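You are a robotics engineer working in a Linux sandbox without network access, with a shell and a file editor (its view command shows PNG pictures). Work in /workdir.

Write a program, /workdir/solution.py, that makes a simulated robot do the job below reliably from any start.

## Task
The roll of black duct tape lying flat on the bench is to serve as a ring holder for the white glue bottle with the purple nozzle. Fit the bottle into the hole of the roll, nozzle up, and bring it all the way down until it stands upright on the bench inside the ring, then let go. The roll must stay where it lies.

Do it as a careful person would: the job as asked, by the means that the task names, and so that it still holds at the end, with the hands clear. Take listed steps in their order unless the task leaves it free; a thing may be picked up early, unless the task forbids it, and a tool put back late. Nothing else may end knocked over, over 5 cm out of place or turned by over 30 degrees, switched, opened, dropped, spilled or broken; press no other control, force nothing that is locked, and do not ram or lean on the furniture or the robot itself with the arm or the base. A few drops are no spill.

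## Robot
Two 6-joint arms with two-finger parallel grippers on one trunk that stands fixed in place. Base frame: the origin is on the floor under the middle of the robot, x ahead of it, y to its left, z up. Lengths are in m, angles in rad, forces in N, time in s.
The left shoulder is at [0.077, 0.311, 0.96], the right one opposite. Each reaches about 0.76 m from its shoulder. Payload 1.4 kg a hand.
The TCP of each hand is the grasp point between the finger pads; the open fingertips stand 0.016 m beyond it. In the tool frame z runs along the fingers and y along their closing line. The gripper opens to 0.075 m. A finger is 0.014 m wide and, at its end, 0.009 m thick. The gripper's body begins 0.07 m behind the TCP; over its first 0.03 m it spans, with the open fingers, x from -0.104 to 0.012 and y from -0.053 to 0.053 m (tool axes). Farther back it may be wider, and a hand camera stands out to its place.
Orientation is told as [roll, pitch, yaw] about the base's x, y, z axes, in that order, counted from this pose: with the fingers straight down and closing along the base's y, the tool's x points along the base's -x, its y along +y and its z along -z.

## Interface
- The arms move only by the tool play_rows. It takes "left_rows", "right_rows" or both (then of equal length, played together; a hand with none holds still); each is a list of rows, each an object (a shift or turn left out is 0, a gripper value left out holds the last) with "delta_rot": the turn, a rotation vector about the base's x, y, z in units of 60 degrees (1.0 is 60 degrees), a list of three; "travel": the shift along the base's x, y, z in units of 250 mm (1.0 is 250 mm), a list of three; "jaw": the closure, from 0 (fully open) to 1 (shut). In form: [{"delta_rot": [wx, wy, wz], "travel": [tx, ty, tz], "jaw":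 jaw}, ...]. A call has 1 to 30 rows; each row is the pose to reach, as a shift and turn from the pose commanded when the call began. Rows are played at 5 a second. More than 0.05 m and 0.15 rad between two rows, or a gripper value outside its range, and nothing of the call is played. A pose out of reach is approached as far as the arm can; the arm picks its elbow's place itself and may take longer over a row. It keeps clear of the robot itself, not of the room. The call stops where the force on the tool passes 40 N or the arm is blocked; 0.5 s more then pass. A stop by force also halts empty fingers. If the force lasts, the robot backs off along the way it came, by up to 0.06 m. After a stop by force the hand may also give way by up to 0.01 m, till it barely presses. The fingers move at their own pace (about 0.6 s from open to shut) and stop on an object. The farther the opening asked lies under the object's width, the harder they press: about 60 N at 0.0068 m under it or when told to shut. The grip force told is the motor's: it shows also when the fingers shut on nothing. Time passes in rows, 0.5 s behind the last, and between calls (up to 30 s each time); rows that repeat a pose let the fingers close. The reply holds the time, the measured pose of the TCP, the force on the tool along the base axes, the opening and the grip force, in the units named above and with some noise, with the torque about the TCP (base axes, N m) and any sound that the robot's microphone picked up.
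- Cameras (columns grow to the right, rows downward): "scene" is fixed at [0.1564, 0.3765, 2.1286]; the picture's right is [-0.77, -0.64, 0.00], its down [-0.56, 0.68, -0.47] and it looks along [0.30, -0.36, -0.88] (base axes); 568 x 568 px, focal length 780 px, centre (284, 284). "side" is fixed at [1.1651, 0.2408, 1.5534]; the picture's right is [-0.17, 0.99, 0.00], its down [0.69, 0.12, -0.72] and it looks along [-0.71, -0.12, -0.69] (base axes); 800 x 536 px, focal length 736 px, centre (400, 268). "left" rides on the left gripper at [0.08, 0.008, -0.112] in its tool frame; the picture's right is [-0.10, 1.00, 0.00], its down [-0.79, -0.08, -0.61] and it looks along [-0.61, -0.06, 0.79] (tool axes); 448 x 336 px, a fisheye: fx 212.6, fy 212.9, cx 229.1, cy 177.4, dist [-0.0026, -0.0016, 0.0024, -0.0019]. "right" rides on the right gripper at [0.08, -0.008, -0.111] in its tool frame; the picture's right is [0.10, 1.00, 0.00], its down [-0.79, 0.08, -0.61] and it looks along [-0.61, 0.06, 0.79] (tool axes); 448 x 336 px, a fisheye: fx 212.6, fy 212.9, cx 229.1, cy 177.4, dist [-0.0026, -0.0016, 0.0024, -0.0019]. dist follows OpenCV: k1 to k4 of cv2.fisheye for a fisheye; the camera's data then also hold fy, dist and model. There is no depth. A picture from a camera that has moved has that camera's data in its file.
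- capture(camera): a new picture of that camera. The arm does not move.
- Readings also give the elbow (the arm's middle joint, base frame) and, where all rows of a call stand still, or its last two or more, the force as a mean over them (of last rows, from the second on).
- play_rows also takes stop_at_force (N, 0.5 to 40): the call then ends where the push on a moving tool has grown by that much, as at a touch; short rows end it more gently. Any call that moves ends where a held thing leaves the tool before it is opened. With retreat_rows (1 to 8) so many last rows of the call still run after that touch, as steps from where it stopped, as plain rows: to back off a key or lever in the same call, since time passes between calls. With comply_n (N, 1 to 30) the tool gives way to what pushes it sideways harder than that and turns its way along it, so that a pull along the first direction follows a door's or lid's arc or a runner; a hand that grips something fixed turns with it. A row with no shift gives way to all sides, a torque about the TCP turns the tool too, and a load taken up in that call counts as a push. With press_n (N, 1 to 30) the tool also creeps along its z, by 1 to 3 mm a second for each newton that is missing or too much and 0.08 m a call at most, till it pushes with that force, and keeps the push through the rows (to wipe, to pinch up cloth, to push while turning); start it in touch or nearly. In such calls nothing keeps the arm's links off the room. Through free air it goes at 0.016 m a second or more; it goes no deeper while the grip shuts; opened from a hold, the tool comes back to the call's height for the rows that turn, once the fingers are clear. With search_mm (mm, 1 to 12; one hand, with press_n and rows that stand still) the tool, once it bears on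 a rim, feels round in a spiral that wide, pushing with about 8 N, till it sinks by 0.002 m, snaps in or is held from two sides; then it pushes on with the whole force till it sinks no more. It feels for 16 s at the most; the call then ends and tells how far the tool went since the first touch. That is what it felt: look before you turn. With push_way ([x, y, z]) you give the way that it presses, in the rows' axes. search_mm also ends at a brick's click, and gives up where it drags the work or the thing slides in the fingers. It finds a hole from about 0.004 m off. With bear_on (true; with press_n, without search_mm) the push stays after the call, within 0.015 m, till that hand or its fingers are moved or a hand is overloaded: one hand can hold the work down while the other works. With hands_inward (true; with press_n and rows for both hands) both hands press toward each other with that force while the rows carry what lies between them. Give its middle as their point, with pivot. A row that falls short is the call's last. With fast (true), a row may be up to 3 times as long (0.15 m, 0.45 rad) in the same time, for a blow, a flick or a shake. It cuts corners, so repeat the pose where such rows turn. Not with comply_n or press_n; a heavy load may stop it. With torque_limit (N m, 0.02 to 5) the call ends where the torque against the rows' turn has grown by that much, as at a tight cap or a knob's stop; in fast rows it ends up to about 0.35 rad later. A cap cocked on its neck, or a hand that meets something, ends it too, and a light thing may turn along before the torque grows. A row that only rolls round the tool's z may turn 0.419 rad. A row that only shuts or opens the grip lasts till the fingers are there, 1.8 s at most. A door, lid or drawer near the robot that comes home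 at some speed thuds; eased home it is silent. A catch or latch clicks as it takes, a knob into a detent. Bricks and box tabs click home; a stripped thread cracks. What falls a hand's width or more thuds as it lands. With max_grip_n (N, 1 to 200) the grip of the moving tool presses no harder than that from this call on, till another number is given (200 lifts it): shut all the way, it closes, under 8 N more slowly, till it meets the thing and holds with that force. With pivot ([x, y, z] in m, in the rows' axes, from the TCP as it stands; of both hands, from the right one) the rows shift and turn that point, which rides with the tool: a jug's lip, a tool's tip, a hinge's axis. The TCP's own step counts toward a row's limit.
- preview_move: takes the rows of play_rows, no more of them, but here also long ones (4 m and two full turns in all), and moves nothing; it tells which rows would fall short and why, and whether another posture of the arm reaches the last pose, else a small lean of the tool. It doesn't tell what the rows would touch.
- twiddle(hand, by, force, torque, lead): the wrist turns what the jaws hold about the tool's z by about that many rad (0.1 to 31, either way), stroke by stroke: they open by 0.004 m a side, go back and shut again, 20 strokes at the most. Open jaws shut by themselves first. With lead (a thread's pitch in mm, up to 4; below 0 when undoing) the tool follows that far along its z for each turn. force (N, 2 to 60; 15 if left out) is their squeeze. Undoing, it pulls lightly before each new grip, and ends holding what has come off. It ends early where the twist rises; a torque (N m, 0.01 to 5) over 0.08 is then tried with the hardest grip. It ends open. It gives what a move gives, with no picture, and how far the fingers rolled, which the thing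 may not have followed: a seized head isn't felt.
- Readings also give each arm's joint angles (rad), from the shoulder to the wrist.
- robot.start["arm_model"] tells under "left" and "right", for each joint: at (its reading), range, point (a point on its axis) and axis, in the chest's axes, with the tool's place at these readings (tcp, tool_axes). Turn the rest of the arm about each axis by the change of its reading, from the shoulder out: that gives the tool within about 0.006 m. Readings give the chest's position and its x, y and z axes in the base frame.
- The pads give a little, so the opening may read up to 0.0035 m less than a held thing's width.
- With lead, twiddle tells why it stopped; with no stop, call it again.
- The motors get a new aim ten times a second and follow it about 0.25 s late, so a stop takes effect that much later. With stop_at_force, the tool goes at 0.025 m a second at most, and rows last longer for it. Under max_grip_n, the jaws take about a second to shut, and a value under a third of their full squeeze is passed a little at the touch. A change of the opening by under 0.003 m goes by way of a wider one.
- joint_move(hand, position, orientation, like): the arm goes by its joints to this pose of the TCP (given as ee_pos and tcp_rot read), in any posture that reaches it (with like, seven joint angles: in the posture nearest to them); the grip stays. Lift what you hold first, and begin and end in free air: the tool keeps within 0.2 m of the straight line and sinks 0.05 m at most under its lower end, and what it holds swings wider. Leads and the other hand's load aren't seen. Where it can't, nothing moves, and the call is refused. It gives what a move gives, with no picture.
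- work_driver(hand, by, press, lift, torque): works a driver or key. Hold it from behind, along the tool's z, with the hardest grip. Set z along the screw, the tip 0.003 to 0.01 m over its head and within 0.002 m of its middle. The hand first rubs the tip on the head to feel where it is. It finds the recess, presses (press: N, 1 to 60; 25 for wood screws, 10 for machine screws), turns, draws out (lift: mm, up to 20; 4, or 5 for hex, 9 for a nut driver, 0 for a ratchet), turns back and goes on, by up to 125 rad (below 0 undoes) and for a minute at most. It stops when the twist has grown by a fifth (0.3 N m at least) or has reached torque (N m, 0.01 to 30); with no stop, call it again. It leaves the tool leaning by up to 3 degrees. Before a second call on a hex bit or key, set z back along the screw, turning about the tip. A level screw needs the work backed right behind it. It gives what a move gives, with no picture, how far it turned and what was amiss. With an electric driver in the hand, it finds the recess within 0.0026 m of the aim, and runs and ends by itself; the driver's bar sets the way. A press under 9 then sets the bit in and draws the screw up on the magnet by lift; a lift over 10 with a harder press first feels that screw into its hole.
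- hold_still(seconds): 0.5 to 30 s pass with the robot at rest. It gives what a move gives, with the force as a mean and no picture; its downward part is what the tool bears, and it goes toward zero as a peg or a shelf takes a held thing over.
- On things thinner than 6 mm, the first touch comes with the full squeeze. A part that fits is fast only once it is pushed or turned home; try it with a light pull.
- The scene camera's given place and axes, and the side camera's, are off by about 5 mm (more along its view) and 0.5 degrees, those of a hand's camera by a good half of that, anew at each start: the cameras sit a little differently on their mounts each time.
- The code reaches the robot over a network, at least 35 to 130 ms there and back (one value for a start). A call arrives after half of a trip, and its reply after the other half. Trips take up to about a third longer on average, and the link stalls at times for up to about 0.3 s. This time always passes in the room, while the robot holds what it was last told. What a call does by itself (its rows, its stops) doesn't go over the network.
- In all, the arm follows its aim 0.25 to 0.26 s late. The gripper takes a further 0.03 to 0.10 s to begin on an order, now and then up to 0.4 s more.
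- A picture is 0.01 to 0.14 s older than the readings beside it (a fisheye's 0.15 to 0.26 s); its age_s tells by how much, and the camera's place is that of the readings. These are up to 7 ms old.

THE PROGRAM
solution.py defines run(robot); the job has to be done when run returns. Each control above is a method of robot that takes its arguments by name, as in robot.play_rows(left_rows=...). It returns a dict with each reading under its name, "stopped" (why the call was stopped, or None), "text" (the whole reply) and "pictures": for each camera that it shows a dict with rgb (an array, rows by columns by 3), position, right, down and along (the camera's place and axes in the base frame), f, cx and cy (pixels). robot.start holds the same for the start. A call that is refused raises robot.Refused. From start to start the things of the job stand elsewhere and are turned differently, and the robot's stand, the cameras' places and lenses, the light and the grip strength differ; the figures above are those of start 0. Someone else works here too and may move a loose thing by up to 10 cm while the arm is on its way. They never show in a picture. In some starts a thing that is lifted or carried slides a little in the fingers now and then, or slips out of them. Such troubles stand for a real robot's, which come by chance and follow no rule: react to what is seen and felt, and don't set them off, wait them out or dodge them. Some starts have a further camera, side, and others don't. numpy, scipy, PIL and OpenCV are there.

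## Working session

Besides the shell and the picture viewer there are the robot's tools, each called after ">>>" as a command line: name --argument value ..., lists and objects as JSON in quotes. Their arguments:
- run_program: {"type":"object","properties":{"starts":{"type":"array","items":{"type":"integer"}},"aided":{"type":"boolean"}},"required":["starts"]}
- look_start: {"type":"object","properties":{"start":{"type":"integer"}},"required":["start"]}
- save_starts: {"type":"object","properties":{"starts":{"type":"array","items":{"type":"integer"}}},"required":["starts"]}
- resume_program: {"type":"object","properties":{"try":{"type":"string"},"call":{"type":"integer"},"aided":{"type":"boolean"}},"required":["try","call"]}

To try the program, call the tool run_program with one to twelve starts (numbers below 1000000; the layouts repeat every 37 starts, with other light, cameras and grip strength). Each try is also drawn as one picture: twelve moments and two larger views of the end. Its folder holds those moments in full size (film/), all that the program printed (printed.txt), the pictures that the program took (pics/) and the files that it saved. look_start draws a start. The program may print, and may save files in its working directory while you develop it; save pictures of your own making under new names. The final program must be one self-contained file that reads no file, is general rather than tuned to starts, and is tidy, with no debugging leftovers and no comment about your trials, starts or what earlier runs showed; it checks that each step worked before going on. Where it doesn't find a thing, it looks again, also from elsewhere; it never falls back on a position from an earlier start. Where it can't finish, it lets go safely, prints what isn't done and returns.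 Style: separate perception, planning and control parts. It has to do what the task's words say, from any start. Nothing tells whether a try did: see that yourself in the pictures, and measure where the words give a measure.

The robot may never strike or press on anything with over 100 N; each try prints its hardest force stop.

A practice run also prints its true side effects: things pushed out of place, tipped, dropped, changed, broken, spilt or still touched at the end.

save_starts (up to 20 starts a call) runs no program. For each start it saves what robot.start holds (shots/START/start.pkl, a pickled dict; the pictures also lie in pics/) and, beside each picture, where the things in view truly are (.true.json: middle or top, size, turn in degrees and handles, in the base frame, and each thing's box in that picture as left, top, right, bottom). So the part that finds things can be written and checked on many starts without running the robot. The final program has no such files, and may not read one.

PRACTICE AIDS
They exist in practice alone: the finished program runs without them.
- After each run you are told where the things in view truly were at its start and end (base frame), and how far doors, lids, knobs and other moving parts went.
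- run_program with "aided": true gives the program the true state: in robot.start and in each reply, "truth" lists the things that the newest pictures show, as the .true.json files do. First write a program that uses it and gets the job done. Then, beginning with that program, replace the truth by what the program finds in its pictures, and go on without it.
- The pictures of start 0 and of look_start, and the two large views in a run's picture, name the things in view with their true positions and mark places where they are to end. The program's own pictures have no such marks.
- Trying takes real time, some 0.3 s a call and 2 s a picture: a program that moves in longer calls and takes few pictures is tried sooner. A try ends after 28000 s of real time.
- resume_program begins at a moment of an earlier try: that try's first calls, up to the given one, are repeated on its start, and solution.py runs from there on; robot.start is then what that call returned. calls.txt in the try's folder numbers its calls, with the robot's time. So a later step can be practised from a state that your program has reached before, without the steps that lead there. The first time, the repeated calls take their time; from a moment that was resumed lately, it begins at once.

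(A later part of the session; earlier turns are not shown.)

```bash
cd /workdir && sed -n 460,930p solution.py
```

```text
            self.find_steps()

    def find_steps(self):
        """Across each edge point: where steps of the right kind sit, and how clear they are."""
        along = np.arange(-self.reach - 1.5, self.reach + 1.75, 0.5)
        line = self.pixels[:, None] + along[:, None] * self.normals[:, None]
        tangent = self.normals[:, None, ::-1] * [1, -1]
        values = np.mean([self.view.sample(line + k * tangent) for k in (-1.2, 0.0, 1.2)], axis=0)
        brightness = values[..., 0].mean(axis=1, keepdims=True)
        height = step_height(values[:, 4:] - values[:, :-4], brightness, self.kinds[:, None])
        before, here, after = height[:, :-2], height[:, 1:-1], height[:, 2:]
        peak = (here > before) & (here >= after) & self.view.shows(line[:, 3:-3], margin=1)
        self.offsets = along[3:-3] + peak * 0.25 * (after - before) / np.maximum(2 * here - before - after, 1e-6)
        self.strength = peak * here ** 2 / (here ** 2 + 0.10 ** 2)

    def match(self, spread):
        """Offset from each edge point to the steps near it, and how far they are trusted."""
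        pixels = self.view.project(self.thing.pose.apply(self.local))
        gaps = self.offsets - np.sum((pixels - self.pixels) * self.normals, axis=1)[:, None]
        votes = self.strength * np.exp(-0.5 * (gaps / spread) ** 2)
        total = votes.sum(axis=1)
        return np.sum(votes * gaps, axis=1) / (total + 1e-9), total / (total + 0.25)

    def slopes(self):
        """The edge points, and the pixels that each moves across its edge when it is shifted."""
        points = self.thing.pose.apply(self.local)
        moved = self.view.project(points[:, None] + 1e-4 * np.eye(3)) - self.view.project(points)[:, None]
        return points, np.sum(moved * self.normals[:, None], axis=-1) / 1e-4

    def support(self):
        """For each edge point, how much better than chance the picture has a step on it."""
        near = np.max(self.strength * np.exp(-0.5 * (self.offsets / 0.9) ** 2), axis=1)
        return near - 0.55 * self.strength.sum(axis=1) / self.reach


def fit(slacks, views, things, scenery, spreads):
    """Moves the bodies in slacks till the things' edges lie on the pictures' steps.

    The spreads are the widths in pixels within which steps attract, stage by stage.
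    """
    slots = {body: slice(6 * k, 6 * k + 6) for k, body in enumerate(slacks)}
    beliefs = {body: Body(body.pose, carrier=body.carrier) for body in slacks}

    def belief_equations(body):
        rows = np.zeros((6, 6 * len(slots)))
        rows[:, slots[body]] = np.eye(6)
        return np.c_[rows, beliefs[body].pose.minus(body.pose)] / slacks[body][:, None]

    def edge_equations(edges, spread):
        gaps, trust = edges.match(spread)
        points, slopes = edges.slopes()
        rows = np.zeros((edges.count, 6 * len(slots)))
        for end, sign in ((edges.thing, 1), (edges.view, -1)):
            for body in slots.keys() & end.lineage():
                rows[:, slots[body]] += sign * np.c_[slopes, np.cross(points - body.pose.p, slopes)]
        return np.c_[rows, gaps] * np.sqrt(trust)[:, None] / (1.5 * spread)

    for spread in spreads:
        found = [Edges(view, thing, scenery, int(2.5 * spread + 2)) for view in views for thing in things]
        for _ in range(4):
            system = np.vstack([belief_equations(body) for body in slots]
                               + [edge_equations(edges, spread) for edges in found if edges.count])
            rows, errors = system[:, :-1], system[:, -1]
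            step = np.linalg.solve(rows.T @ rows, rows.T @ errors)
            for body, slot in slots.items():
                body.pose = body.pose.moved(step[slot][:3], step[slot][3:])


def agreement(views, things, scenery):
    """How well the things' edges show in the views: about 0.1 by chance, 0.3 and more when right."""
    support = np.concatenate([Edges(view, thing, scenery).support() for view in views for thing in things])
    return support.sum() / (len(support) + 10)


def fit_from_best(body, starts, leeway, views, things, scenery, spreads):
    """Fits one body from each starting pose and leaves it at the best result."""
    results = []
    for start in starts:
        body.pose = start
        fit({body: leeway}, views, things, scenery, spreads)
        results.append((agreement(views, things, scenery), body.pose))
    score, body.pose = max(results, key=lambda result: result[0])
    return score


# ----------------------------------------------------------------------------
# Perception: searching the pictures
# ----------------------------------------------------------------------------

BENCH = 0.80
FOUND = 0.27
WORK_AREA = np.mgrid[0.34:0.96:0.007, -0.56:0.56:0.007, BENCH:BENCH + 0.5].reshape(3, -1).T


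def rate(view, points, across, kinds, width):
    """For each trial placing of edge points (first axis), how well the picture steps across them."""
    pixels = view.project(points)
    normals = unit(view.project(points + 0.0005 * across) - pixels)
    inner, outer = view.sample(pixels - width * normals), view.sample(pixels + width * normals)
    height = step_height(outer - inner, 0.5 * (inner + outer)[..., 0], kinds)
    return np.mean(view.shows(pixels) * height ** 2 / (height ** 2 + 0.25 ** 2), axis=-1)


def peaks(trials, scores, apart, count):
    """The best few trials that differ from each other by more than apart."""
    scores, best = np.array(scores), []
    while len(best) < count and scores.size and scores.max() > 0:
        best.append(trials[np.argmax(scores)])
        scores[np.linalg.norm(trials - best[-1], axis=1) <= apart] = 0
    return best


def thinned(count, most):
    return np.linspace(0, count - 1, min(count, most)).astype(int)


def likely_places(view, shape):
    """Places on the bench where the round part of the shape matches the picture best."""
    places = WORK_AREA[view.shows(view.project(WORK_AREA + shape.centre), margin=0)]
    if not len(places):
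        return []
    sight = places - view.pose.p
    distance = np.median(np.linalg.norm(sight[:, :2], axis=1))
    points, across, kinds = shape.edges(np.array([-distance, 0, view.pose.p[2] - BENCH]))
    keep = np.flatnonzero(shape.is_round(kinds))
    keep = keep[thinned(len(keep), 70)]
    forward = unit(sight * [1, 1, 0])
    axes = np.stack([forward, np.cross(UP, forward), UP + 0 * forward], axis=1)
    scores = rate(view, points[keep] @ axes + places[:, None], across[keep] @ axes, kinds[keep], 2.5)
    return peaks(places, scores, 0.025, 4)


def find(view, shape, scenery):
    """Searches a whole picture for a thing standing on the bench; gives its pose or None."""
    yaws = np.radians(np.arange(0, 360, 30)) if shape is BOTTLE else [0.0]
    leeway = slack([0.02, 0.02, 0.03], 0.06) if view.carrier else slack([0.02, 0.02, 0.006], 0.01)
    leeway[5] = 0.4
    best, pose = FOUND, None
    for place in likely_places(view, shape):
        thing = Body(upright(place), shape)
        starts = [upright(place, yaw) for yaw in yaws]
        score = fit_from_best(thing, starts, leeway, [view], [thing], scenery, (2.5, 1.5, 1.0))
        if score > best:
            best, pose = score, upright([*thing.pose.p[:2], BENCH], thing.pose.yaw)
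    return pose


def likely_turns(view, things, scenery, span):
    """Turns of a camera about itself that lay the things' edges best on its picture."""
    found = [Edges(view, thing, scenery) for thing in things]
    keep = thinned(sum(edges.count for edges in found), 160)
    if len(keep) < 20:
        return []
    eye = view.pose.p
    points = np.concatenate([edges.thing.pose.apply(edges.local) for edges in found])[keep] - eye
    across = np.concatenate([edges.across @ edges.thing.pose.R.T for edges in found])[keep]
    kinds = np.concatenate([edges.kinds for edges in found])[keep]
    swings = np.arange(-span, span, 0.012)
    turns = np.stack(np.meshgrid(swings, swings, [-0.3 * span, 0, 0.3 * span]), axis=-1).reshape(-1, 3)
    turns = turns @ view.pose.R.T
    matrices = np.array([rotation(turn) for turn in turns])
    return peaks(turns, rate(view, points @ matrices + eye, across @ matrices, kinds, 3.0), 0.05, 3)


# ----------------------------------------------------------------------------
# Perception: keeping track of the things and the hands
# ----------------------------------------------------------------------------

SIDES = ("left", "right")
CONFIRMED = 0.17
# How far the bottle may be from where it is thought to be, and how far it may have sunk and tipped besides.
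STANDING = slack([0.004, 0.004, 0.0005], [0.003, 0.003, 0.15]), 0.0, [0.0]
HELD = slack([0.001, 0.001, 0.003], [0.01, 0.01, 0.1]), 0.018, [0.0]
RELEASED = slack(0.004, [0.04, 0.04, 0.15]), 0.0, [0.0]
SLIPPED = slack(0.004, [0.06, 0.06, 0.3]), 0.12, [-0.2, 0.0, 0.2]


class Setback(Exception):
    """A step did not work; the message says what was seen or felt."""


def tool_reading(reply, side):
    roll, pitch, yaw = reply[side + "_tcp_rot"]
    axes = rotation([0, 0, yaw]) @ rotation([0, pitch, 0]) @ rotation([roll, 0, 0])
    return Pose(reply[side + "_ee_pos"], axes @ FINGERS_DOWN)


def tool_angles(pose):
    """Roll, pitch and yaw of a tool's pose, as the robot counts them."""
    turn = pose.R @ FINGERS_DOWN
    return np.array([np.arctan2(turn[2, 1], turn[2, 2]), -np.arcsin(turn[2, 0]), bearing(turn[:, 0])]).tolist()


def on_bench(place):
    return np.r_[place[:2], BENCH]


class Hand(Body):
    """A gripper's true pose. It rides on the motors' reading, off by what the pictures show.

    The doubt in that offset, up to 1, grows as the hand moves and shrinks with each look.
    """

    def __init__(self, start, side):
        reading = tool_reading(start, side)
        super().__init__(reading, HandShape(start[side + "_opening"]), Body(reading))
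        self.mount = reading.inverse() @ camera_pose(start["pictures"][side])
        self.doubt = 1.0

    def follow(self, reading):
        step = reading.minus(self.carrier.pose)
        self.doubt = min(1.0, self.doubt + np.linalg.norm(step[:3]) / 0.35 + np.linalg.norm(step[3:]) / 1.5)
        self.carrier.pose = reading

    def reading_for(self, pose):
        return pose @ self.local.inverse()

    def leeway(self):
        return self.doubt * slack(0.010, 0.06)


class World:
    """Where the bottle, the roll and the hands are, as far as the pictures tell."""

    def __init__(self, robot):
        self.robot = robot
        self.fixed_cameras = sorted(set(robot.start["pictures"]) - set(SIDES))
        self.hands = {side: Hand(robot.start, side) for side in SIDES}
        self.bottle, self.roll = Body(Pose(), BOTTLE), Body(Pose(), ROLL)
        self.things = [self.bottle, self.roll]
        self.scenery = [*self.things, *self.hands.values()]
        self.overseer = None

    def view(self, camera):
        picture = self.robot.capture(camera=camera)["pictures"][camera]
        hand = self.hands.get(camera)
        if hand is None:
            return View(picture, camera_pose(picture))
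        hand.follow(camera_pose(picture) @ hand.mount.inverse())
        return View(picture, hand.pose @ hand.mount, hand)

    def survey(self, cameras):
        """Searches for both things afresh, if possible in one picture. Tells whether it found them."""
        for hand in self.hands.values():
            hand.local, hand.doubt = Pose(), 1.0
        bottle = roll = self.overseer = None
        for camera in cameras:
            view, scenery = self.view(camera), list(self.hands.values())
            seen_bottle = find(view, BOTTLE, scenery)
            seen_roll = find(view, ROLL, scenery + ([Body(seen_bottle, BOTTLE)] if seen_bottle else []))
            bottle, roll = seen_bottle or bottle, seen_roll or roll
            if seen_bottle and seen_roll:
                self.overseer = camera if camera in self.fixed_cameras else None
                break
        if bottle and roll:
            self.bottle.pose, self.roll.pose = bottle, roll
        return bool(bottle and roll)

    def follow_moves(self):
        """Tells whether the fixed camera that found the things shows one elsewhere now, and notes where."""
        moved = False
        if self.overseer:
            view = self.view(self.overseer)
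            for thing in self.things:
                others = [body for body in self.scenery if body is not thing]
                seen = None if thing.carrier else find(view, thing.shape, others)
                if seen and 0.012 < distance(seen.p, thing.pose.p) < 0.13:
                    thing.pose, moved = seen, True
        return moved

    def look(self, state):
        """Measures the things and the hands with both hand cameras."""
        leeway, slide, leans = state
        views = [self.view(side) for side in SIDES]
        before = [(body, body.local) for body in self.scenery]
        for view in views:
            if view.carrier.doubt > 0.3:
                self.find_hand(view)
        if slide:
            fit_from_best(self.bottle, self.slid_poses(slide, leans), leeway, views, [self.bottle], self.scenery,
                          (4.0, 2.5, 1.5))
        slacks = {hand: hand.leeway() for hand in self.hands.values()}
        slacks.update({self.bottle: leeway, self.roll: slack([0.001, 0.001, 0.0001], 0.0005)})
        fit(slacks, views, self.things, self.scenery, (4.0, 2.5, 1.5, 1.0, 1.0))
        try:
            self.confirm(views)
        except Setback:
            for body, local in before:
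                body.local = local
            raise
        for hand in self.hands.values():
            hand.doubt = 0.1

    def slid_poses(self, slide, leans):
        """Where the held bottle would be after sinking in the fingers, to the bench at most, and tipping there."""
        bottle, grip = self.bottle.pose, self.bottle.carrier.pose.p
        depths = np.arange(0, np.clip(bottle.p[2] - BENCH + 0.01, 0.001, slide + 0.001), 0.006)
        return [bottle.moved(-depth * UP).turned_about(grip, bottle.R @ [across, along, 0])
                for depth in depths for across in leans for along in leans]

    def find_hand(self, view):
        """Corrects a hand that has moved far, by the things that its camera shows."""
        hand, eye = view.carrier, view.pose.p
        things = [thing for thing in self.things if thing.carrier is not hand]
        turns = likely_turns(view, things, self.scenery, 0.18 * hand.doubt)
        starts = [hand.pose.turned_about(eye, turn) for turn in turns]
        before = hand.pose
        score = fit_from_best(hand, [before, *starts], hand.leeway(), [view], things, self.scenery,
                              (5.0, 3.5, 2.5, 1.5))
        if score < CONFIRMED:
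            hand.pose = before

    def confirm(self, views):
        for thing, name in zip(self.things, ("bottle", "roll")):
            if agreement(views, [thing], self.scenery) < CONFIRMED:
                raise Setback(f"the {name} does not show where it was expected")
        for view, side in zip(views, SIDES):
            rim = Edges(view, self.roll, self.scenery).support()
            if agreement([view], self.things, self.scenery) < CONFIRMED or len(rim) > 60 and rim.mean() < 0.15:
                raise Setback(f"the {side} camera does not show the things where they were expected")

    def off_centre(self):
        """How far the bottle's foot is, seen from above, from the middle of the hole."""
        return distance(self.bottle.pose.p, self.roll.pose.p)

    def misfit(self):
        """The same, but across the bottle, where it has twice the room, it counts half."""
        along, across, _ = self.bottle.pose.R.T @ (on_bench(self.bottle.pose.p) - self.roll.pose.p)
        return np.hypot(along, 0.5 * across)

    def bottle_stands(self):
        return abs(self.bottle.pose.p[2] - BENCH) < 0.005 and self.bottle.pose.tilt < 0.08

    def bottle_is_in_ring(self):
        return self.bottle_stands() and self.off_centre() < 0.016


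# ----------------------------------------------------------------------------
# Planning
# ----------------------------------------------------------------------------

BODY_GRIP, CAP_GRIP = 0.084, BOTTLE.CAP_MIDDLE
# The dips of the fingers to try for each height of grip, with a cost for each.
DIPS = {BODY_GRIP: {0.44: 0.0, 0.35: 0.5, 0.54: 0.5}, CAP_GRIP: {0.44: 0.0, 0.26: 0.5, 0.09: 1.5}}
MOST_SKEW = 0.55
OVER_BOTTLE = BOTTLE.height + 0.025
RETREAT = (0.11, 0.03)
CARRY_HEIGHT, HOP_HEIGHT, BESIDE_ROLL = 0.012, ROLL.HEIGHT + 0.022, 0.10
STAGING_COST, CAP_INSERTION_COST, FAILURE_COST = 3.0, 14.0, 1.5


class Transfer:
    """One way to take the bottle and set it down again, in the ring or at a better place."""

    def __init__(self, side, height, dip, heading, place, last_heading, cost):
        self.side, self.height, self.dip, self.cost = side, height, dip, cost
        self.heading, self.place, self.last_heading = heading, place, last_heading

    def tool(self, foot, heading):
        return tool_pose(foot + self.height * UP, heading, self.dip)

    def approach(self, bottle):
        """Three poses: well back and above the bottle's tip, just before the bottle, and round it."""
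        grasp = tool_pose(bottle.apply(self.height * UP), self.heading, self.dip)
        return [backed(grasp, 0.13, OVER_BOTTLE - self.height), backed(grasp, 0.075, 0.005), backed(grasp, -0.002, 0.0)]


def other(side):
    return SIDES[1 - SIDES.index(side)]


def way_through(poses, stride=0.03):
    return poses[:1] + [pose for a, b in zip(poses, poses[1:]) for pose in steps_between(a, b, stride)]


def hand_balls(poses):
    centres = np.concatenate([pose.apply(HandShape.BALLS[:, :3]) for pose in poses])
    return centres, np.tile(HandShape.BALLS[:, 3], len(poses))


def clearance(poses, things=(), other_hand=()):
    """Least room between a hand at these poses and the bench, the things and the other hand."""
    centres, radii = hand_balls(poses)
    room = centres[:, 2] - BENCH
    for thing in things:
        local = thing.pose.inverse().apply(centres)
        beside = np.maximum(np.hypot(local[:, 0], local[:, 1]) - thing.shape.rows[:, 1].max(), 0)
        room = np.minimum(room, np.hypot(beside, np.maximum(local[:, 2] - thing.shape.height, 0)))
    if other_hand:
        others, sizes = hand_balls(other_hand)
        gaps = np.linalg.norm(centres[:, None] - others, axis=-1) - sizes
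        room = np.minimum(room, gaps.min(axis=1) - 0.025)
    return np.min(room - radii)


class Planner:
    def __init__(self, start, world):
        self.chains = {side: Chain(start, side) for side in SIDES}
        self.world = world
        self.known_holds = {}
        self.failures = []

    def reaches(self, side, poses):
        chain, joints = self.chains[side], None
        for pose in poses:
            joints = chain.inverse(self.world.hands[side].reading_for(pose), joints)
            if joints is None or chain.spare_reach(joints) < 0.003:
                return False
        return True

    def holds(self, side, foot, height, dip):
        """The headings at which an arm can hold a bottle standing there, with a cost for each."""
        key = (side, *np.round(foot, 3), height, dip)
        if key not in self.known_holds:
            chain, holds = self.chains[side], {}
            top = height + (HOP_HEIGHT if height == BODY_GRIP else CARRY_HEIGHT)
            for swing in np.radians(np.arange(-60, 61, 10)):
                heading = bearing(foot - chain.root) + swing
                joints = chain.inverse(tool_pose(foot + top * UP, heading, dip))
                if joints is not None:
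                    stretch = max(0.05 - chain.spare_reach(joints), 0) / 0.025
                    holds[heading] = (swing / 0.7) ** 2 + stretch ** 3
            self.known_holds[key] = holds
        return self.known_holds[key]

    def transfers(self, side, height, foot, place):
        failures = sum((failed.side, failed.height) == (side, height) for failed in self.failures)
        for dip, cost in DIPS[height].items():
            for heading, first_cost in self.holds(side, foot, height, dip).items():
                for last_heading, last_cost in self.holds(side, place, height, dip).items():
                    total = cost + first_cost + last_cost + 0.5 * (last_heading - heading) ** 2
                    yield Transfer(side, height, dip, heading, place, last_heading, total + FAILURE_COST * failures)

    def beside_roll(self, foot):
        """Where the bottle, carried low from there, is raised to get over the rim."""
        roll = self.world.roll.pose.p
        return roll + (foot - roll) * min(1.0, BESIDE_ROLL / distance(foot, roll))

    def goes_into_ring(self, transfer):
        return distance(transfer.place, self.world.roll.pose.p) < ROLL.HOLE

    def carrying_poses(self, transfer, foot):
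        feet = [transfer.place + CARRY_HEIGHT * UP, transfer.place]
        if self.goes_into_ring(transfer):
            beside = self.beside_roll(foot)
            feet = [beside + CARRY_HEIGHT * UP, beside + HOP_HEIGHT * UP,
                    transfer.place + HOP_HEIGHT * UP, transfer.place]
        poses = [transfer.tool(foot + CARRY_HEIGHT * UP, transfer.heading)]
        poses += [transfer.tool(place, transfer.last_heading) for place in feet]
        return poses + [backed(poses[-1], *RETREAT)]

    def best(self, transfers, bottle):
        """The cheapest of the transfers whose whole way is free and within reach."""
        for transfer in sorted(transfers, key=lambda transfer: transfer.cost):
            poses = transfer.approach(bottle) + self.carrying_poses(transfer, bottle.p)
            if clearance(way_through(poses), [self.world.roll]) > 0.012 and self.reaches(transfer.side, poses):
                return transfer
        return None

    def insertion(self, bottle, height):
        """The best way to put the bottle from this pose straight into the ring."""
        transfers = []
        for side in SIDES:
            for transfer in self.transfers(side, height, bottle.p, self.world.roll.pose.p):
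                skew = abs(wrap(transfer.heading - bottle.yaw, np.pi))
                transfer.cost += (skew / 0.3) ** 3 if height == BODY_GRIP else CAP_INSERTION_COST
                if height == CAP_GRIP or skew < MOST_SKEW:
                    transfers.append(transfer)
        return self.best(transfers, bottle)

    def staging(self, bottle):
```

```bash
cd /workdir && sed -n 930,1391p solution.py
```

```text
    def staging(self, bottle):
        """The best way to turn the bottle by its cap, or bring it nearer, for a grip on its body.

        It is set down only on the line to the roll, where the bench is sure to be.
        """
        transfers = []
        beside = self.beside_roll(bottle.p)
        for place in np.linspace(bottle.p, beside, 1 + int(distance(bottle.p, beside) / 0.05)):
            for chain in self.chains.values():
                yaw = bearing(place - chain.root)
                sequel = self.insertion(upright(place, yaw), BODY_GRIP)
                for side in SIDES if sequel else ():
                    for transfer in self.transfers(side, CAP_GRIP, bottle.p, place):
                        skew = wrap(bottle.yaw + transfer.last_heading - transfer.heading - yaw, np.pi)
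                        transfer.cost += STAGING_COST + sequel.cost + (skew / 0.2) ** 2
                        transfer.cost += 5 * distance(place, bottle.p)
                        if abs(skew) < 0.5 * MOST_SKEW:
                            transfers.append(transfer)
        return self.best(transfers, bottle)

    def next_transfer(self):
        bottle = self.world.bottle.pose
        direct = self.insertion(bottle, BODY_GRIP)
        if direct and direct.cost < STAGING_COST:
            return direct
        options = [option for option in (direct, self.staging(bottle), self.insertion(bottle, CAP_GRIP)) if option]
        if not options:
            raise Setback("no arm can take the bottle to the roll")
        return min(options, key=lambda option: option.cost)

    def rest_pose(self, side):
        outward = np.sign(self.chains[side].root[1])
        return tool_pose([0.30, 0.36 * outward, BENCH + 0.24], -0.5 * outward, 0.95)

    def overlook_pose(self, side):
        outward = np.sign(self.chains[side].root[1])
        return tool_pose([0.44, 0.20 * outward, BENCH + 0.28], -0.2 * outward, 0.85)

    def watch_pose(self, side, working_poses):
        """A pose for the free hand that shows the things from the side, clear of the working hand."""
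        roll, outward = self.world.roll.pose, np.sign(self.chains[side].root[1])
        rim = roll.apply(ROLL.section(ROLL.rows[-1], np.linspace(0, 2 * np.pi, 24)))
        working, options = way_through(working_poses), []
        for heading in -outward * np.radians(np.arange(20, 91, 10)):
            for gap in np.arange(0.18, 0.52, 0.04):
                pose = tool_pose(roll.p - gap * level(heading) + 0.16 * UP, heading, 0.7)
                blocked = hidden(pose.apply(HandShape.CAMERA), rim, [self.world.bottle]).mean()
                parallel = abs(np.cos(heading - working[-1].heading))
                swing = heading - bearing(pose.p - self.chains[side].root)
                options.append((gap + 0.3 * blocked + 0.15 * parallel ** 2 + 0.05 * swing ** 2, pose))
        for _, pose in sorted(options, key=lambda option: option[0]):
            if clearance([pose], self.world.things, working) > 0.04 and self.reaches(side, [pose]):
                return pose
        return self.rest_pose(side)

    def route(self, side, goal):
        """Waypoints that bring an empty hand to the goal without touching anything."""
        start, rest = self.world.hands[side].pose, self.rest_pose(side)
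        obstacles = self.world.things, [self.world.hands[other(side)].pose]
        room = min(0.03, clearance([start, goal], *obstacles) - 0.003)
        away, near = backed(start, 0.08, 0.04), backed(goal, 0.08, 0.04)
        high = [Pose([*pose.p[:2], BENCH + 0.3], pose.R) for pose in (start, goal)]
        for vias in ([], [near], [away], [away, near], [rest], [away, rest, near], high):
            way = way_through([start, *vias, goal])
            if clearance(way, *obstacles) > room and self.reaches(side, way[1:]):
                return [*vias, goal]
        raise Setback(f"the {side} hand has no free way")


# ----------------------------------------------------------------------------
# Control: one arm
# ----------------------------------------------------------------------------

# Of each joint: N m per rad that it gives way, and the rad by which friction holds it back.
STIFFNESS = np.array([80.0, 80.0, 1.0, 80.0, 11.5, 11.5, 11.5])
FRICTION = np.array([0.004, 0.017, 0.0, 0.011, 0.010, 0.005, 0.004])
BOTTLE_WEIGHT, GRIP_FORCE = 3.05, 40
# A hand that rests turned much farther than this from its aim counts as blocked.
MOST_LEAD = 0.175
# In one row a joint turns by at most this many rad for each metre of the hand's stride.
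JOINT_PACE = 2.0
ROWS_PER_CALL = 30


class Arm:
    """Moves a hand along straight lines, aiming past the goal by what the soft joints lose."""

    def __init__(self, robot, side, hand):
        self.robot, self.side, self.hand = robot, side, hand
        self.chain = Chain(robot.start, side)
        self.joints = self.aim = self.chain.home
        self.aim_is_known = False
        self.load = 0.0

    @property
    def opening(self):
        return self.hand.shape.opening

    def send(self, control, aim, **arguments):
        """Calls a control of the robot that leaves the motors at this aim, and takes its readings."""
        try:
            reply = control(**arguments)
        except self.robot.Refused as refusal:
            raise Setback(f"the {self.side} arm refused a move: {refusal}") from refusal
        self.hand.follow(tool_reading(reply, self.side))
        self.hand.shape.opening = reply[self.side + "_opening"]
        rough = np.array(reply[self.side + "_joint angles"])
        exact = self.chain.inverse(self.hand.carrier.pose, rough)
        self.joints, self.aim = rough if exact is None else exact, aim
        if reply["stopped"]:
            self.aim, self.aim_is_known = self.joints, False
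            raise Setback(reply["stopped"])

    def play(self, aims, jaw=None, **options):
        """Sends joint aims as rows, each a shift and turn from the last aim of the call before."""
        origin, rows = self.chain.forward(self.aim), []
        for aim in aims:
            step = self.chain.forward(aim).minus(origin)
            rows.append({"travel": (step[:3] / 0.25).tolist(), "delta_rot": (step[3:] / (np.pi / 3)).tolist()})
            if jaw is not None:
                rows[-1]["jaw"] = jaw
        self.send(self.robot.play_rows, aims[-1], **{self.side + "_rows": rows}, **options)

    def sag(self, joints):
        tool, points, axes = self.chain.links(joints)
        return -self.load * np.cross(axes, tool.p - points)[:, 2] / STIFFNESS

    def resting_aim(self, joints):
        """The aim that holds the arm still at these joints; friction takes over part of a long lead."""
        sag = self.sag(joints)
        hand = self.chain.forward(joints) @ self.hand.local
        lead = np.linalg.norm(hand.minus(self.chain.forward(joints - sag))[3:])
        share = np.clip((lead - MOST_LEAD) / 0.04, 0.0, 0.9)
        return joints - sag + share * np.clip(sag, -FRICTION, FRICTION)

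    def anchor(self):
        """Sets the motors' aim outright, for at the start and after a stop it is only roughly known."""
        aim = self.resting_aim(self.joints)
        pose = self.chain.forward(aim)
        self.send(self.robot.joint_move, aim, hand=self.side, position=pose.p.tolist(),
                  orientation=tool_angles(pose), like=aim.tolist())
        self.aim_is_known = True

    def joint_way(self, goals, stride):
        """Joint angles that take the true hand straight through the goals.

        The joints lag unequally, so the hand keeps to its line only while none of them turns fast.
        """
        way = [self.joints]
        for pose in way_through([self.hand.pose, *goals], stride)[1:]:
            ahead = self.chain.inverse(self.hand.reading_for(pose), way[-1])
            if ahead is None:
                raise Setback(f"the {self.side} arm cannot reach that far")
            rows = 1 + int(np.abs(ahead - way[-1]).max() / (JOINT_PACE * stride))
            way.extend(np.linspace(way[-1], ahead, rows + 1)[1:])
        return way

    def move(self, *goals, stride=0.012):
        """Takes the true hand through the goals, a stride at most in each row."""
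        if not self.aim_is_known:
            self.anchor()
        way, aims = self.joint_way(goals, stride), [self.aim]
        for joints, ahead in zip(way, way[1:]):
            turning = np.sign(ahead - joints) * (np.abs(ahead - joints) > 0.002 / (len(way) - 1))
            aim = ahead - self.sag(ahead) + turning * FRICTION
            rows = steps_between(self.chain.forward(aims[-1]), self.chain.forward(aim), 0.04)
            aims.extend(np.linspace(aims[-1], aim, len(rows) + 1)[1:])
            if len(aims) > ROWS_PER_CALL - 5 or ahead is way[-1]:
                self.play([*aims[1:], aims[-1], self.resting_aim(ahead)])
                aims = [self.aim]

    def bear(self, load):
        """From the next move on, allows for this weight in the hand."""
        if load != self.load:
            self.load, self.hand.doubt = load, min(1.0, self.hand.doubt + 0.15)

    def shut(self):
        self.play([self.aim] * 4, jaw=1.0, max_grip_n=GRIP_FORCE)

    def open(self):
        self.play([self.aim] * 3, jaw=0.0)


# ----------------------------------------------------------------------------
# Control: the job
# ----------------------------------------------------------------------------

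ATTEMPTS = 16
GRIP_WIDTHS = {BODY_GRIP: (0.037, 0.054), CAP_GRIP: (0.025, 0.033)}
SHUT, OPEN = 0.004, 0.070
CLEAR_OF_ROLL = BESIDE_ROLL - 0.012
HOVER_HEIGHT, ENTERED_HEIGHT = ROLL.HEIGHT + 0.010, ROLL.HEIGHT - 0.016
# The soft wrist swings the bottle's foot forward by this much as the bench takes the weight.
LANDING_CREEP = 0.002


class Slip(Setback):
    """The bottle did not stay in the fingers as it was gripped."""


class Lost(Setback):
    """No search finds the things."""


class Job:
    """Does the task step by step; after a setback it lets go, looks afresh and tries again."""

    def __init__(self, robot):
        self.world = World(robot)
        self.planner = Planner(robot.start, self.world)
        self.arms = {side: Arm(robot, side, self.world.hands[side]) for side in SIDES}
        self.bottle, self.roll = self.world.things
        self.worker = None
        self.grip_width = 0.0
        self.bench_places = []

    def run(self):
        for _ in range(ATTEMPTS):
            try:
                self.find_things()
                if self.world.off_centre() < ROLL.OUTER + 0.015:
                    self.inspect()
                self.bring_bottle_into_ring()
                self.rest()
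            except Setback as setback:
                print("Setback:", setback)
                self.let_go()
                if isinstance(setback, Lost):
                    break
            else:
                print("Done: the bottle stands upright on the bench inside the roll.")
                return
        print("Not done: the bottle does not stand inside the roll.")

    def find_things(self):
        """Searches with the fixed cameras, and failing that with the hands' cameras too, from two places."""
        if self.world.survey(self.world.fixed_cameras):
            return
        for outlook in 2 * [self.planner.rest_pose, self.planner.overlook_pose]:
            for side in SIDES:
                self.travel(side, outlook(side))
            if self.world.survey([*self.world.fixed_cameras, *SIDES]):
                return
        raise Lost("the cameras do not show both the roll and the bottle standing on the bench")

    def inspect(self):
        """Looks from close by at a bottle that seems to be in the ring."""
        for side in SIDES:
            self.travel(side, self.planner.watch_pose(side, [self.world.hands[other(side)].pose]))
        self.world.look(RELEASED)

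    def bring_bottle_into_ring(self):
        for _ in range(3):
            if self.world.bottle_is_in_ring():
                return
            transfer = self.planner.next_transfer()
            try:
                self.do_transfer(transfer)
            except Setback as setback:
                if not isinstance(setback, Slip):
                    self.planner.failures.append(transfer)
                raise
        if not self.world.bottle_is_in_ring():
            raise Setback("the bottle is still outside the ring")

    def do_transfer(self, transfer):
        watcher, foot = other(transfer.side), self.bottle.pose.p
        carrying = self.planner.carrying_poses(transfer, foot)
        self.travel(watcher, self.planner.watch_pose(watcher, transfer.approach(self.bottle.pose) + carrying))
        self.pick_up(transfer)
        if self.planner.goes_into_ring(transfer):
            beside = self.planner.beside_roll(on_bench(self.bottle.pose.p))
            self.carry_low(beside, transfer.last_heading)
            self.watch_closely(watcher, carrying[1:])
            self.insert(beside)
            self.set_down(self.roll.pose.p)
        else:
            self.carry_low(transfer.place, transfer.last_heading)
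            self.set_down(transfer.place)
        self.world.look(HELD)
        if not self.world.bottle_stands():
            raise Setback("the bottle has not come down on the bench")
        self.release()
        self.world.look(RELEASED)
        if not self.world.bottle_stands():
            raise Setback("the bottle does not stand upright after letting go")
        self.bottle.pose = upright(on_bench(self.bottle.pose.p), self.bottle.pose.yaw)

    def travel(self, side, goal):
        self.arms[side].move(*self.planner.route(side, goal), stride=0.035)

    def watch_closely(self, side, working_poses):
        pose, roll = self.planner.watch_pose(side, working_poses), self.roll.pose.p
        if distance(pose.p, roll) < distance(self.world.hands[side].pose.p, roll) - 0.05:
            self.travel(side, pose)
            self.world.look(HELD)

    def pick_up(self, transfer):
        """Closes in on the bottle, looking at each stage, grips it and lifts it a little."""
        self.travel(transfer.side, transfer.approach(self.bottle.pose)[0])
        if self.world.follow_moves():
            raise Setback("the bottle or the roll has been moved")
        arm = self.worker = self.arms[transfer.side]
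        planned = self.bottle.pose
        for stage in (1, 2, 2):
            self.world.look(STANDING)
            change = self.bottle.pose.minus(planned)
            if np.linalg.norm(change[:3]) > 0.025 or abs(change[5]) > 0.3:
                raise Setback("the bottle does not stand as it did when the grip was planned")
            goal = transfer.approach(self.bottle.pose)[stage]
            if np.linalg.norm(goal.p - arm.hand.pose.p) > 0.003:
                arm.move(goal)
        self.bench_places += [self.roll.pose.p, on_bench(self.bottle.pose.p)]
        arm.shut()
        narrowest, widest = GRIP_WIDTHS[transfer.height]
        if not narrowest < arm.opening < widest:
            raise Setback(f"the fingers closed to {arm.opening:.3f} m, which does not fit the grip")
        if transfer.height == BODY_GRIP:
            squared = wrap(arm.hand.pose.heading - self.bottle.pose.yaw, np.pi)
            self.bottle.pose = self.bottle.pose.moved(turn=0.5 * squared * UP)
        self.bottle.ride_on(arm.hand)
        self.grip_width = arm.opening
        arm.bear(BOTTLE_WEIGHT)
        self.carry(self.holding(self.bottle.pose.p + CARRY_HEIGHT * UP), stride=0.004)
        self.world.look(HELD)

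    def holding(self, foot, heading=None):
        """The pose of the working hand that holds the bottle upright with its foot there."""
        turn = 0.0 if heading is None else wrap(heading - self.worker.hand.pose.heading)
        return upright(foot, self.bottle.pose.yaw + turn) @ self.bottle.local.inverse()

    def carry(self, *poses, stride=0.012):
        """Moves the hand with the bottle, and feels whether it still holds it as before."""
        try:
            self.worker.move(*poses, stride=stride)
        finally:
            if abs(self.worker.opening - self.grip_width) > 0.0025:
                raise Slip(f"the grip closed from {self.grip_width:.3f} m to {self.worker.opening:.3f} m")

    def carry_low(self, place, heading):
        """Carries the bottle just above the bench in short moves, looking on the way."""
        start, first_heading = self.bottle.pose.p, self.worker.hand.pose.heading
        legs = 1 + int(distance(start, place) / 0.08)
        for share in np.arange(1, legs + 1) / legs:
            self.bench_places.append(on_bench(start + share * (place - start)))
            goal = self.holding(self.bench_places[-1] + CARRY_HEIGHT * UP,
                                first_heading + share * wrap(heading - first_heading))
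            for pose in steps_between(self.worker.hand.pose, goal, 0.028):
                self.carry(pose)
            self.world.look(HELD)

    def raise_above_rim(self, beside):
        height = HOP_HEIGHT
        for _ in range(3):
            self.carry(self.holding(beside + height * UP))
            self.world.look(HELD)
            shortfall = BENCH + HOP_HEIGHT - self.bottle.pose.p[2]
            if shortfall < 0.005:
                return height
            height += 0.5 * shortfall
        raise Setback("the bottle does not come high enough to pass over the rim")

    def insert(self, beside):
        """Raises the bottle beside the roll, centres it over the hole and lowers it in."""
        height = self.raise_above_rim(beside)
        way = [beside + height * UP]
        for tolerance in (0.003, 0.004, 0.005, 0.006):
            way += [self.roll.pose.p + height * UP, self.roll.pose.p + HOVER_HEIGHT * UP]
            self.carry(*[self.holding(foot) for foot in way])
            self.world.look(HELD)
            if self.world.misfit() < tolerance:
                break
            way = []
        else:
            raise Setback("the bottle does not come to hang over the middle of the hole")
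        self.carry(self.holding(self.roll.pose.p + ENTERED_HEIGHT * UP), stride=0.008)
        self.world.look(HELD)
        if self.bottle.pose.p[2] > BENCH + ROLL.HEIGHT - 0.005:
            raise Setback("the bottle has not gone into the hole")

    def set_down(self, place):
        """Lowers the bottle till the bench takes its weight; the soft arm sinks as long as it does not."""
        goal = backed(self.holding(on_bench(place)), LANDING_CREEP, -0.005)
        for _ in range(3):
            self.worker.bear(BOTTLE_WEIGHT)
            self.carry(goal, stride=0.006)
            height = self.worker.hand.pose.p[2]
            self.unload()
            sunk = height - self.worker.hand.pose.p[2]
            if sunk < 0.012:
                return
            goal = goal.moved(-sunk * UP)
        raise Setback("the bottle finds nothing to stand on")

    def unload(self):
        """Takes the pull for the bottle's weight off the arm."""
        if self.worker.load:
            self.worker.bear(0.0)
            self.worker.move(self.worker.hand.pose)

    def release(self):
        """Opens the fingers and draws the hand back."""
        arm = self.worker
        self.bottle.ride_on(None)
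        arm.open()
        if arm.opening < OPEN:
            raise Setback("the fingers have not opened")
        arm.move(backed(arm.hand.pose, *RETREAT))
        self.worker = None

    def let_go(self):
        """After a setback: puts a held bottle down where it can stand, and clears the hands."""
        for _ in range(3):
            if not self.bottle.carrier or self.worker.opening < SHUT or attempt(self.put_down_safely):
                break
        for _ in range(3):
            if self.worker:
                attempt(self.unload)
                attempt(self.release)
        if not self.worker or self.worker.opening > OPEN:
            self.worker = None
            attempt(self.rest)

    def look_at_held_bottle(self):
        self.grip_width = self.worker.opening
        if not attempt(lambda: self.world.look(SLIPPED)) and self.world.follow_moves():
            attempt(lambda: self.world.look(SLIPPED))

    def put_down_safely(self):
        """Takes a bottle that hangs or leans in the fingers upright over free bench, or into the hole."""
        self.look_at_held_bottle()
        if self.world.bottle_stands():
            return
        foot, roll = self.bottle.pose.p, self.roll.pose.p
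        if distance(foot, roll) < 0.012 and foot[2] < BENCH + ROLL.HEIGHT - 0.012:
            foot = roll
        elif distance(foot, roll) < CLEAR_OF_ROLL and foot[2] > BENCH + 0.5 * ROLL.HEIGHT:
            free = max(reversed(self.bench_places), key=lambda place: min(distance(place, roll), CLEAR_OF_ROLL))
            height = max(foot[2] - BENCH, HOP_HEIGHT)
            self.carry(self.worker.hand.pose.moved((BENCH + height - foot[2]) * UP))
            self.carry(self.holding(free + height * UP))
            self.look_at_held_bottle()
            foot = free
        self.set_down(foot)

    def rest(self):
        for side in SIDES:
            self.travel(side, self.planner.rest_pose(side))


def attempt(step):
    """Does a step of letting go and tells whether it worked; the steps after it have to be done anyway."""
    try:
        step()
    except Setback as setback:
        print("While letting go:", setback)
        return False
    return True


def run(robot):
    Job(robot).run()
```

>>> run_program --starts '[28,29,30,31,32,33,34,35,36]' --aided false

```text
start 28: the program ran to its end; ended at 178 s after 75 calls; force stops 0; side effects: none; picture: runs/030_start28/film.png
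truly, at the start (base frame, m): glue bottle middle [0.616, 0.055, 0.887], turned 176.0 degrees; strand board bench top middle [1.067, -0.45, 0.791], turned -90.0 degrees; duct tape roll middle [0.667, -0.097, 0.825], turned -52.0 degrees
truly, at the end (base frame, m): glue bottle middle [0.669, -0.096, 0.887], turned -170.0 degrees; strand board bench top middle [1.067, -0.45, 0.791], turned -90.0 degrees; duct tape roll middle [0.667, -0.097, 0.825], turned -52.0 degrees; oil dish middle [0.205, -0.625, 0.82], turned -90.0 degrees; paint brush middle [0.36, -0.68, 0.808], turned 94.0 degrees; pencil middle [0.425, -0.655, 0.804], turned -98.0 degrees; seam roller middle [0.619, -0.501, 0.812], turned -122.0 degrees; pliers handle middle [0.654, -0.32, 0.809], turned to 0.0 degrees (shut 0.0, open 28.0); roller wheel middle [0.658, -0.439, 0.816], turned to -0.2 degrees (shut 0.0, open 360.0); beeswax block middle [0.275, -0.74, 0.811], turned -78.0 degrees; pliers middle [0.68, -0.323, 0.808], turned -121.0 degrees
truly, parts that move: pliers handle turns from 0 (shut) to 28 (open) degrees: 0 at the start, 0 to 0 on the way, 0 at the end; roller wheel turns from 0 (shut) to 360 (open) degrees: -0.2 at the start, -0.2 to -0.2 on the way, -0.2 at the end
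Setback: the grip closed from 0.042 m to 0.036 m
Done: the bottle stands upright on the bench inside the roll.

start 29: the program ran to its end; ended at 96 s after 45 calls; force stops 0; side effects: none; picture: runs/030_start29/film.png
truly, at the start (base frame, m): glue bottle middle [0.614, 0.009, 0.887], turned -152.0 degrees; strand board bench top middle [1.067, -0.45, 0.791], turned -90.0 degrees; duct tape roll middle [0.606, -0.161, 0.825], turned -52.0 degrees; pliers handle middle [0.654, -0.32, 0.809], turned to 0.0 degrees (shut 0.0, open 28.0)
truly, at the end (base frame, m): glue bottle middle [0.607, -0.161, 0.887], turned -166.0 degrees; strand board bench top middle [1.067, -0.45, 0.791], turned -90.0 degrees; duct tape roll middle [0.606, -0.161, 0.825], turned -52.0 degrees; oil dish middle [0.205, -0.625, 0.82], turned -90.0 degrees; pencil middle [0.425, -0.655, 0.804], turned -98.0 degrees; paint brush middle [0.36, -0.68, 0.808], turned 94.0 degrees; seam roller middle [0.619, -0.501, 0.812], turned -122.0 degrees; pliers handle middle [0.654, -0.32, 0.809], turned to 0.0 degrees (shut 0.0, open 28.0); roller wheel middle [0.658, -0.439, 0.816], turned to -0.2 degrees (shut 0.0, open 360.0); pliers middle [0.68, -0.323, 0.808], turned -121.0 degrees
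truly, parts that move: pliers handle turns from 0 (shut) to 28 (open) degrees: 0 at the start, 0 to 0 on the way, 0 at the end; roller wheel turns from 0 (shut) to 360 (open) degrees: -0.2 at the start, -0.2 to -0.2 on the way, -0.2 at the end; tape release button slides from 0 (shut) to 3 (open) mm: -0 at the start, -0 to -0 on the way, -0 at the end
Done: the bottle stands upright on the bench inside the roll.

start 30: the program ran to its end; ended at 105 s after 51 calls; force stops 0; side effects: none; picture: runs/030_start30/film.png
truly, at the start (base frame, m): glue bottle middle [0.803, 0.075, 0.887], turned -75.0 degrees; strand board bench top middle [1.117, -0.4, 0.791], turned -90.0 degrees; duct tape roll middle [0.731, -0.065, 0.825], turned -52.0 degrees
truly, at the end (base frame, m): glue bottle middle [0.803, 0.075, 0.887], turned -75.0 degrees; strand board bench top middle [1.117, -0.4, 0.791], turned -90.0 degrees; duct tape roll middle [0.731, -0.065, 0.825], turned -52.0 degrees; oil dish middle [0.255, -0.575, 0.82], turned -90.0 degrees; paint brush middle [0.41, -0.63, 0.808], turned 94.0 degrees; pencil middle [0.475, -0.605, 0.804], turned -98.0 degrees; seam roller middle [0.669, -0.451, 0.812], turned -122.0 degrees
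Setback: no arm can take the bottle to the roll
Setback: no arm can take the bottle to the roll
Setback: no arm can take the bottle to the roll
Setback: no arm can take the bottle to the roll
Setback: no arm can take the bottle to the roll
Setback: no arm can take the bottle to the roll
Setback: no arm can take the bottle to the roll
Setback: no arm can take the bottle to the roll
Setback: no arm can take the bottle to the roll
Setback: no arm can take the bottle to the roll
Setback: no arm can take the bottle to the roll
Setback: no arm can take the bottle to the roll
Setback: no arm can take the bottle to the roll
Setback: no arm can take the bottle to the roll
Setback: no arm can take the bottle to the roll
Setback: no arm can take the bottle to the roll
Not done: the bottle does not stand inside the roll.

start 31: the program ran to its end; ended at 103 s after 47 calls; force stops 0; side effects: none; picture: runs/030_start31/film.png
truly, at the start (base frame, m): glue bottle middle [0.74, 0.048, 0.887], turned 134.0 degrees; strand board bench top middle [1.067, -0.4, 0.791], turned -90.0 degrees; duct tape roll middle [0.681, -0.104, 0.825], turned -52.0 degrees
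truly, at the end (base frame, m): glue bottle middle [0.68, -0.1, 0.887], turned 121.0 degrees; strand board bench top middle [1.067, -0.4, 0.791], turned -90.0 degrees; duct tape roll middle [0.681, -0.104, 0.825], turned -52.0 degrees; paint brush middle [0.36, -0.63, 0.808], turned 94.0 degrees; pencil middle [0.425, -0.605, 0.804], turned -98.0 degrees; seam roller middle [0.62, -0.451, 0.812], turned -122.0 degrees; roller wheel middle [0.659, -0.388, 0.816], turned to -0.2 degrees (shut 0.0, open 360.0); pliers handle middle [0.654, -0.27, 0.809], turned to 0.0 degrees (shut 0.0, open 28.0); eraser middle [0.475, -0.68, 0.806], turned -65.0 degrees
truly, parts that move: pliers handle turns from 0 (shut) to 28 (open) degrees: 0 at the start, 0 to 0 on the way, 0 at the end; roller wheel turns from 0 (shut) to 360 (open) degrees: -0.2 at the start, -0.2 to -0.2 on the way, -0.2 at the end; tape release button slides from 0 (shut) to 3 (open) mm: -0 at the start, -0 to -0 on the way, -0 at the end; measuring tape slides from 0 (shut) to 50 (open) mm: 44 at the start, 44 to 44 on the way, 44 at the end
Done: the bottle stands upright on the bench inside the roll.

start 32: the program ran to its end; ended at 100 s after 50 calls; force stops 0; side effects: none; picture: runs/030_start32/film.png
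truly, at the start (base frame, m): glue bottle middle [0.589, 0.066, 0.887], turned -124.0 degrees; strand board bench top middle [1.067, -0.4, 0.791], turned -90.0 degrees; duct tape roll middle [0.635, -0.108, 0.825], turned -52.0 degrees
truly, at the end (base frame, m): glue bottle middle [0.636, -0.108, 0.887], turned -152.0 degrees; strand board bench top middle [1.067, -0.4, 0.791], turned -90.0 degrees; duct tape roll middle [0.635, -0.108, 0.825], turned -52.0 degrees; oil dish middle [0.205, -0.575, 0.82], turned -90.0 degrees; paint brush middle [0.36, -0.63, 0.808], turned 94.0 degrees; pencil middle [0.425, -0.605, 0.804], turned -98.0 degrees; beeswax block middle [0.275, -0.69, 0.811], turned -78.0 degrees; seam roller middle [0.619, -0.451, 0.812], turned -122.0 degrees; roller wheel middle [0.658, -0.389, 0.816], turned to -0.2 degrees (shut 0.0, open 360.0); eraser middle [0.475, -0.68, 0.806], turned -65.0 degrees; pliers handle middle [0.654, -0.27, 0.809], turned to 0.0 degrees (shut 0.0, open 28.0)
truly, parts that move: pliers handle turns from 0 (shut) to 28 (open) degrees: 0 at the start, 0 to 0 on the way, 0 at the end; roller wheel turns from 0 (shut) to 360 (open) degrees: -0.2 at the start, -0.2 to -0.2 on the way, -0.2 at the end; tape release button slides from 0 (shut) to 3 (open) mm: -0 at the start, -0 to -0 on the way, -0 at the end
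Done: the bottle stands upright on the bench inside the roll.

start 33: the program ran to its end; ended at 109 s after 49 calls; force stops 0; side effects: none; picture: runs/030_start33/film.png
truly, at the start (base frame, m): glue bottle middle [0.723, 0.09, 0.887], turned 8.0 degrees; strand board bench top middle [1.067, -0.4, 0.791], turned -90.0 degrees; duct tape roll middle [0.68, -0.068, 0.825], turned -52.0 degrees
truly, at the end (base frame, m): glue bottle middle [0.68, -0.067, 0.887], turned -15.0 degrees; strand board bench top middle [1.067, -0.4, 0.791], turned -90.0 degrees; duct tape roll middle [0.68, -0.068, 0.825], turned -52.0 degrees; oil dish middle [0.205, -0.575, 0.82], turned -90.0 degrees; paint brush middle [0.36, -0.63, 0.808], turned 94.0 degrees; pencil middle [0.425, -0.605, 0.804], turned -98.0 degrees; seam roller middle [0.619, -0.451, 0.812], turned -122.0 degrees; beeswax block middle [0.275, -0.69, 0.811], turned -78.0 degrees; roller wheel middle [0.658, -0.389, 0.816], turned to -0.2 degrees (shut 0.0, open 360.0); pliers handle middle [0.654, -0.27, 0.809], turned to 0.0 degrees (shut 0.0, open 28.0); eraser middle [0.475, -0.68, 0.806], turned -65.0 degrees; pliers middle [0.68, -0.273, 0.808], turned -121.0 degrees
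truly, parts that move: pliers handle turns from 0 (shut) to 28 (open) degrees: 0 at the start, 0 to 0 on the way, 0 at the end; roller wheel turns from 0 (shut) to 360 (open) degrees: -0.2 at the start, -0.2 to -0.2 on the way, -0.2 at the end; tape release button slides from 0 (shut) to 3 (open) mm: -0 at the start, -0 to -0 on the way, -0 at the end
Done: the bottle stands upright on the bench inside the roll.

start 34: the program ran to its end; ended at 102 s after 51 calls; force stops 0; side effects: none; picture: runs/030_start34/film.png
truly, at the start (base frame, m): glue bottle middle [0.75, 0.214, 0.887], turned -15.0 degrees; strand board bench top middle [1.067, -0.35, 0.791], turned -90.0 degrees; duct tape roll middle [0.665, -0.017, 0.825], turned -52.0 degrees
truly, at the end (base frame, m): glue bottle middle [0.665, -0.017, 0.887], turned -33.0 degrees; strand board bench top middle [1.067, -0.35, 0.791], turned -90.0 degrees; duct tape roll middle [0.665, -0.017, 0.825], turned -52.0 degrees; paint brush middle [0.36, -0.58, 0.808], turned 94.0 degrees; pencil middle [0.425, -0.555, 0.804], turned -98.0 degrees; seam roller middle [0.619, -0.401, 0.812], turned -122.0 degrees; eraser middle [0.475, -0.63, 0.806], turned -65.0 degrees; roller wheel middle [0.658, -0.339, 0.816], turned to -0.2 degrees (shut 0.0, open 360.0); pliers handle middle [0.654, -0.22, 0.809], turned to 0.0 degrees (shut 0.0, open 28.0)
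truly, parts that move: pliers handle turns from 0 (shut) to 28 (open) degrees: 0 at the start, 0 to 0 on the way, 0 at the end; roller wheel turns from 0 (shut) to 360 (open) degrees: -0.2 at the start, -0.2 to -0.2 on the way, -0.2 at the end; measuring tape slides from 0 (shut) to 50 (open) mm: 44 at the start, 44 to 44 on the way, 44 at the end; tape release button slides from 0 (shut) to 3 (open) mm: -0 at the start, -0 to -0 on the way, -0 at the end
Done: the bottle stands upright on the bench inside the roll.

start 35: the program ran to its end; ended at 127 s after 61 calls; force stops 0; side effects: none; picture: runs/030_start35/film.png
truly, at the start (base frame, m): glue bottle middle [0.643, 0.143, 0.887], turned 46.0 degrees; strand board bench top middle [1.017, -0.45, 0.791], turned -90.0 degrees; duct tape roll middle [0.581, -0.119, 0.825], turned -52.0 degrees
truly, at the end (base frame, m): glue bottle middle [0.581, -0.12, 0.887], turned -24.0 degrees; strand board bench top middle [1.017, -0.45, 0.791], turned -90.0 degrees; duct tape roll middle [0.581, -0.119, 0.825], turned -52.0 degrees; pencil middle [0.375, -0.655, 0.804], turned -98.0 degrees; seam roller middle [0.57, -0.501, 0.812], turned -122.0 degrees; paint brush middle [0.31, -0.68, 0.808], turned 94.0 degrees; pliers handle middle [0.604, -0.32, 0.809], turned to 0.0 degrees (shut 0.0, open 28.0); roller wheel middle [0.609, -0.438, 0.816], turned to -0.2 degrees (shut 0.0, open 360.0); pliers middle [0.63, -0.323, 0.808], turned -120.0 degrees
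truly, parts that move: pliers handle turns from 0 (shut) to 28 (open) degrees: 0 at the start, 0 to 0 on the way, 0 at the end; roller wheel turns from 0 (shut) to 360 (open) degrees: -0.2 at the start, -0.2 to -0.2 on the way, -0.2 at the end; tape release button slides from 0 (shut) to 3 (open) mm: -0 at the start, -0 to -0 on the way, -0 at the end
Done: the bottle stands upright on the bench inside the roll.

start 36: the program ran to its end; ended at 836 s after 341 calls; force stops 0; side effects: none; picture: runs/030_start36/film.png
truly, at the start (base frame, m): glue bottle middle [0.667, 0.211, 0.887], turned -88.0 degrees; strand board bench top middle [1.117, -0.4, 0.791], turned -90.0 degrees; duct tape roll middle [0.726, -0.052, 0.825], turned -52.0 degrees
truly, at the end (base frame, m): glue bottle middle [0.729, -0.051, 0.887], turned -160.0 degrees; strand board bench top middle [1.117, -0.4, 0.791], turned -90.0 degrees; duct tape roll middle [0.728, -0.052, 0.825], turned -52.0 degrees; oil dish middle [0.255, -0.575, 0.82], turned -90.0 degrees; paint brush middle [0.41, -0.63, 0.808], turned 94.0 degrees; pencil middle [0.475, -0.605, 0.804], turned -98.0 degrees; beeswax block middle [0.325, -0.69, 0.811], turned -78.0 degrees; seam roller middle [0.669, -0.451, 0.812], turned -122.0 degrees
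truly, parts that move: pliers handle turns from 0 (shut) to 28 (open) degrees: 0 at the start, 0 to 0 on the way, 0 at the end; roller wheel turns from 0 (shut) to 360 (open) degrees: -0.2 at the start, -0.2 to -0.2 on the way, -0.2 at the end; tape release button slides from 0 (shut) to 3 (open) mm: -0 at the start, -0 to -0 on the way, -0 at the end
Setback: the bottle has not gone into the hole
Setback: the right arm cannot reach that far
Setback: the right arm cannot reach that far
Setback: the grip closed from 0.029 m to 0.000 m
Setback: the grip closed from 0.029 m to 0.000 m
Setback: the right arm cannot reach that far
While letting go: the grip closed from 0.048 m to 0.043 m
Setback: the right arm cannot reach that far
Done: the bottle stands upright on the bench inside the roll.
```

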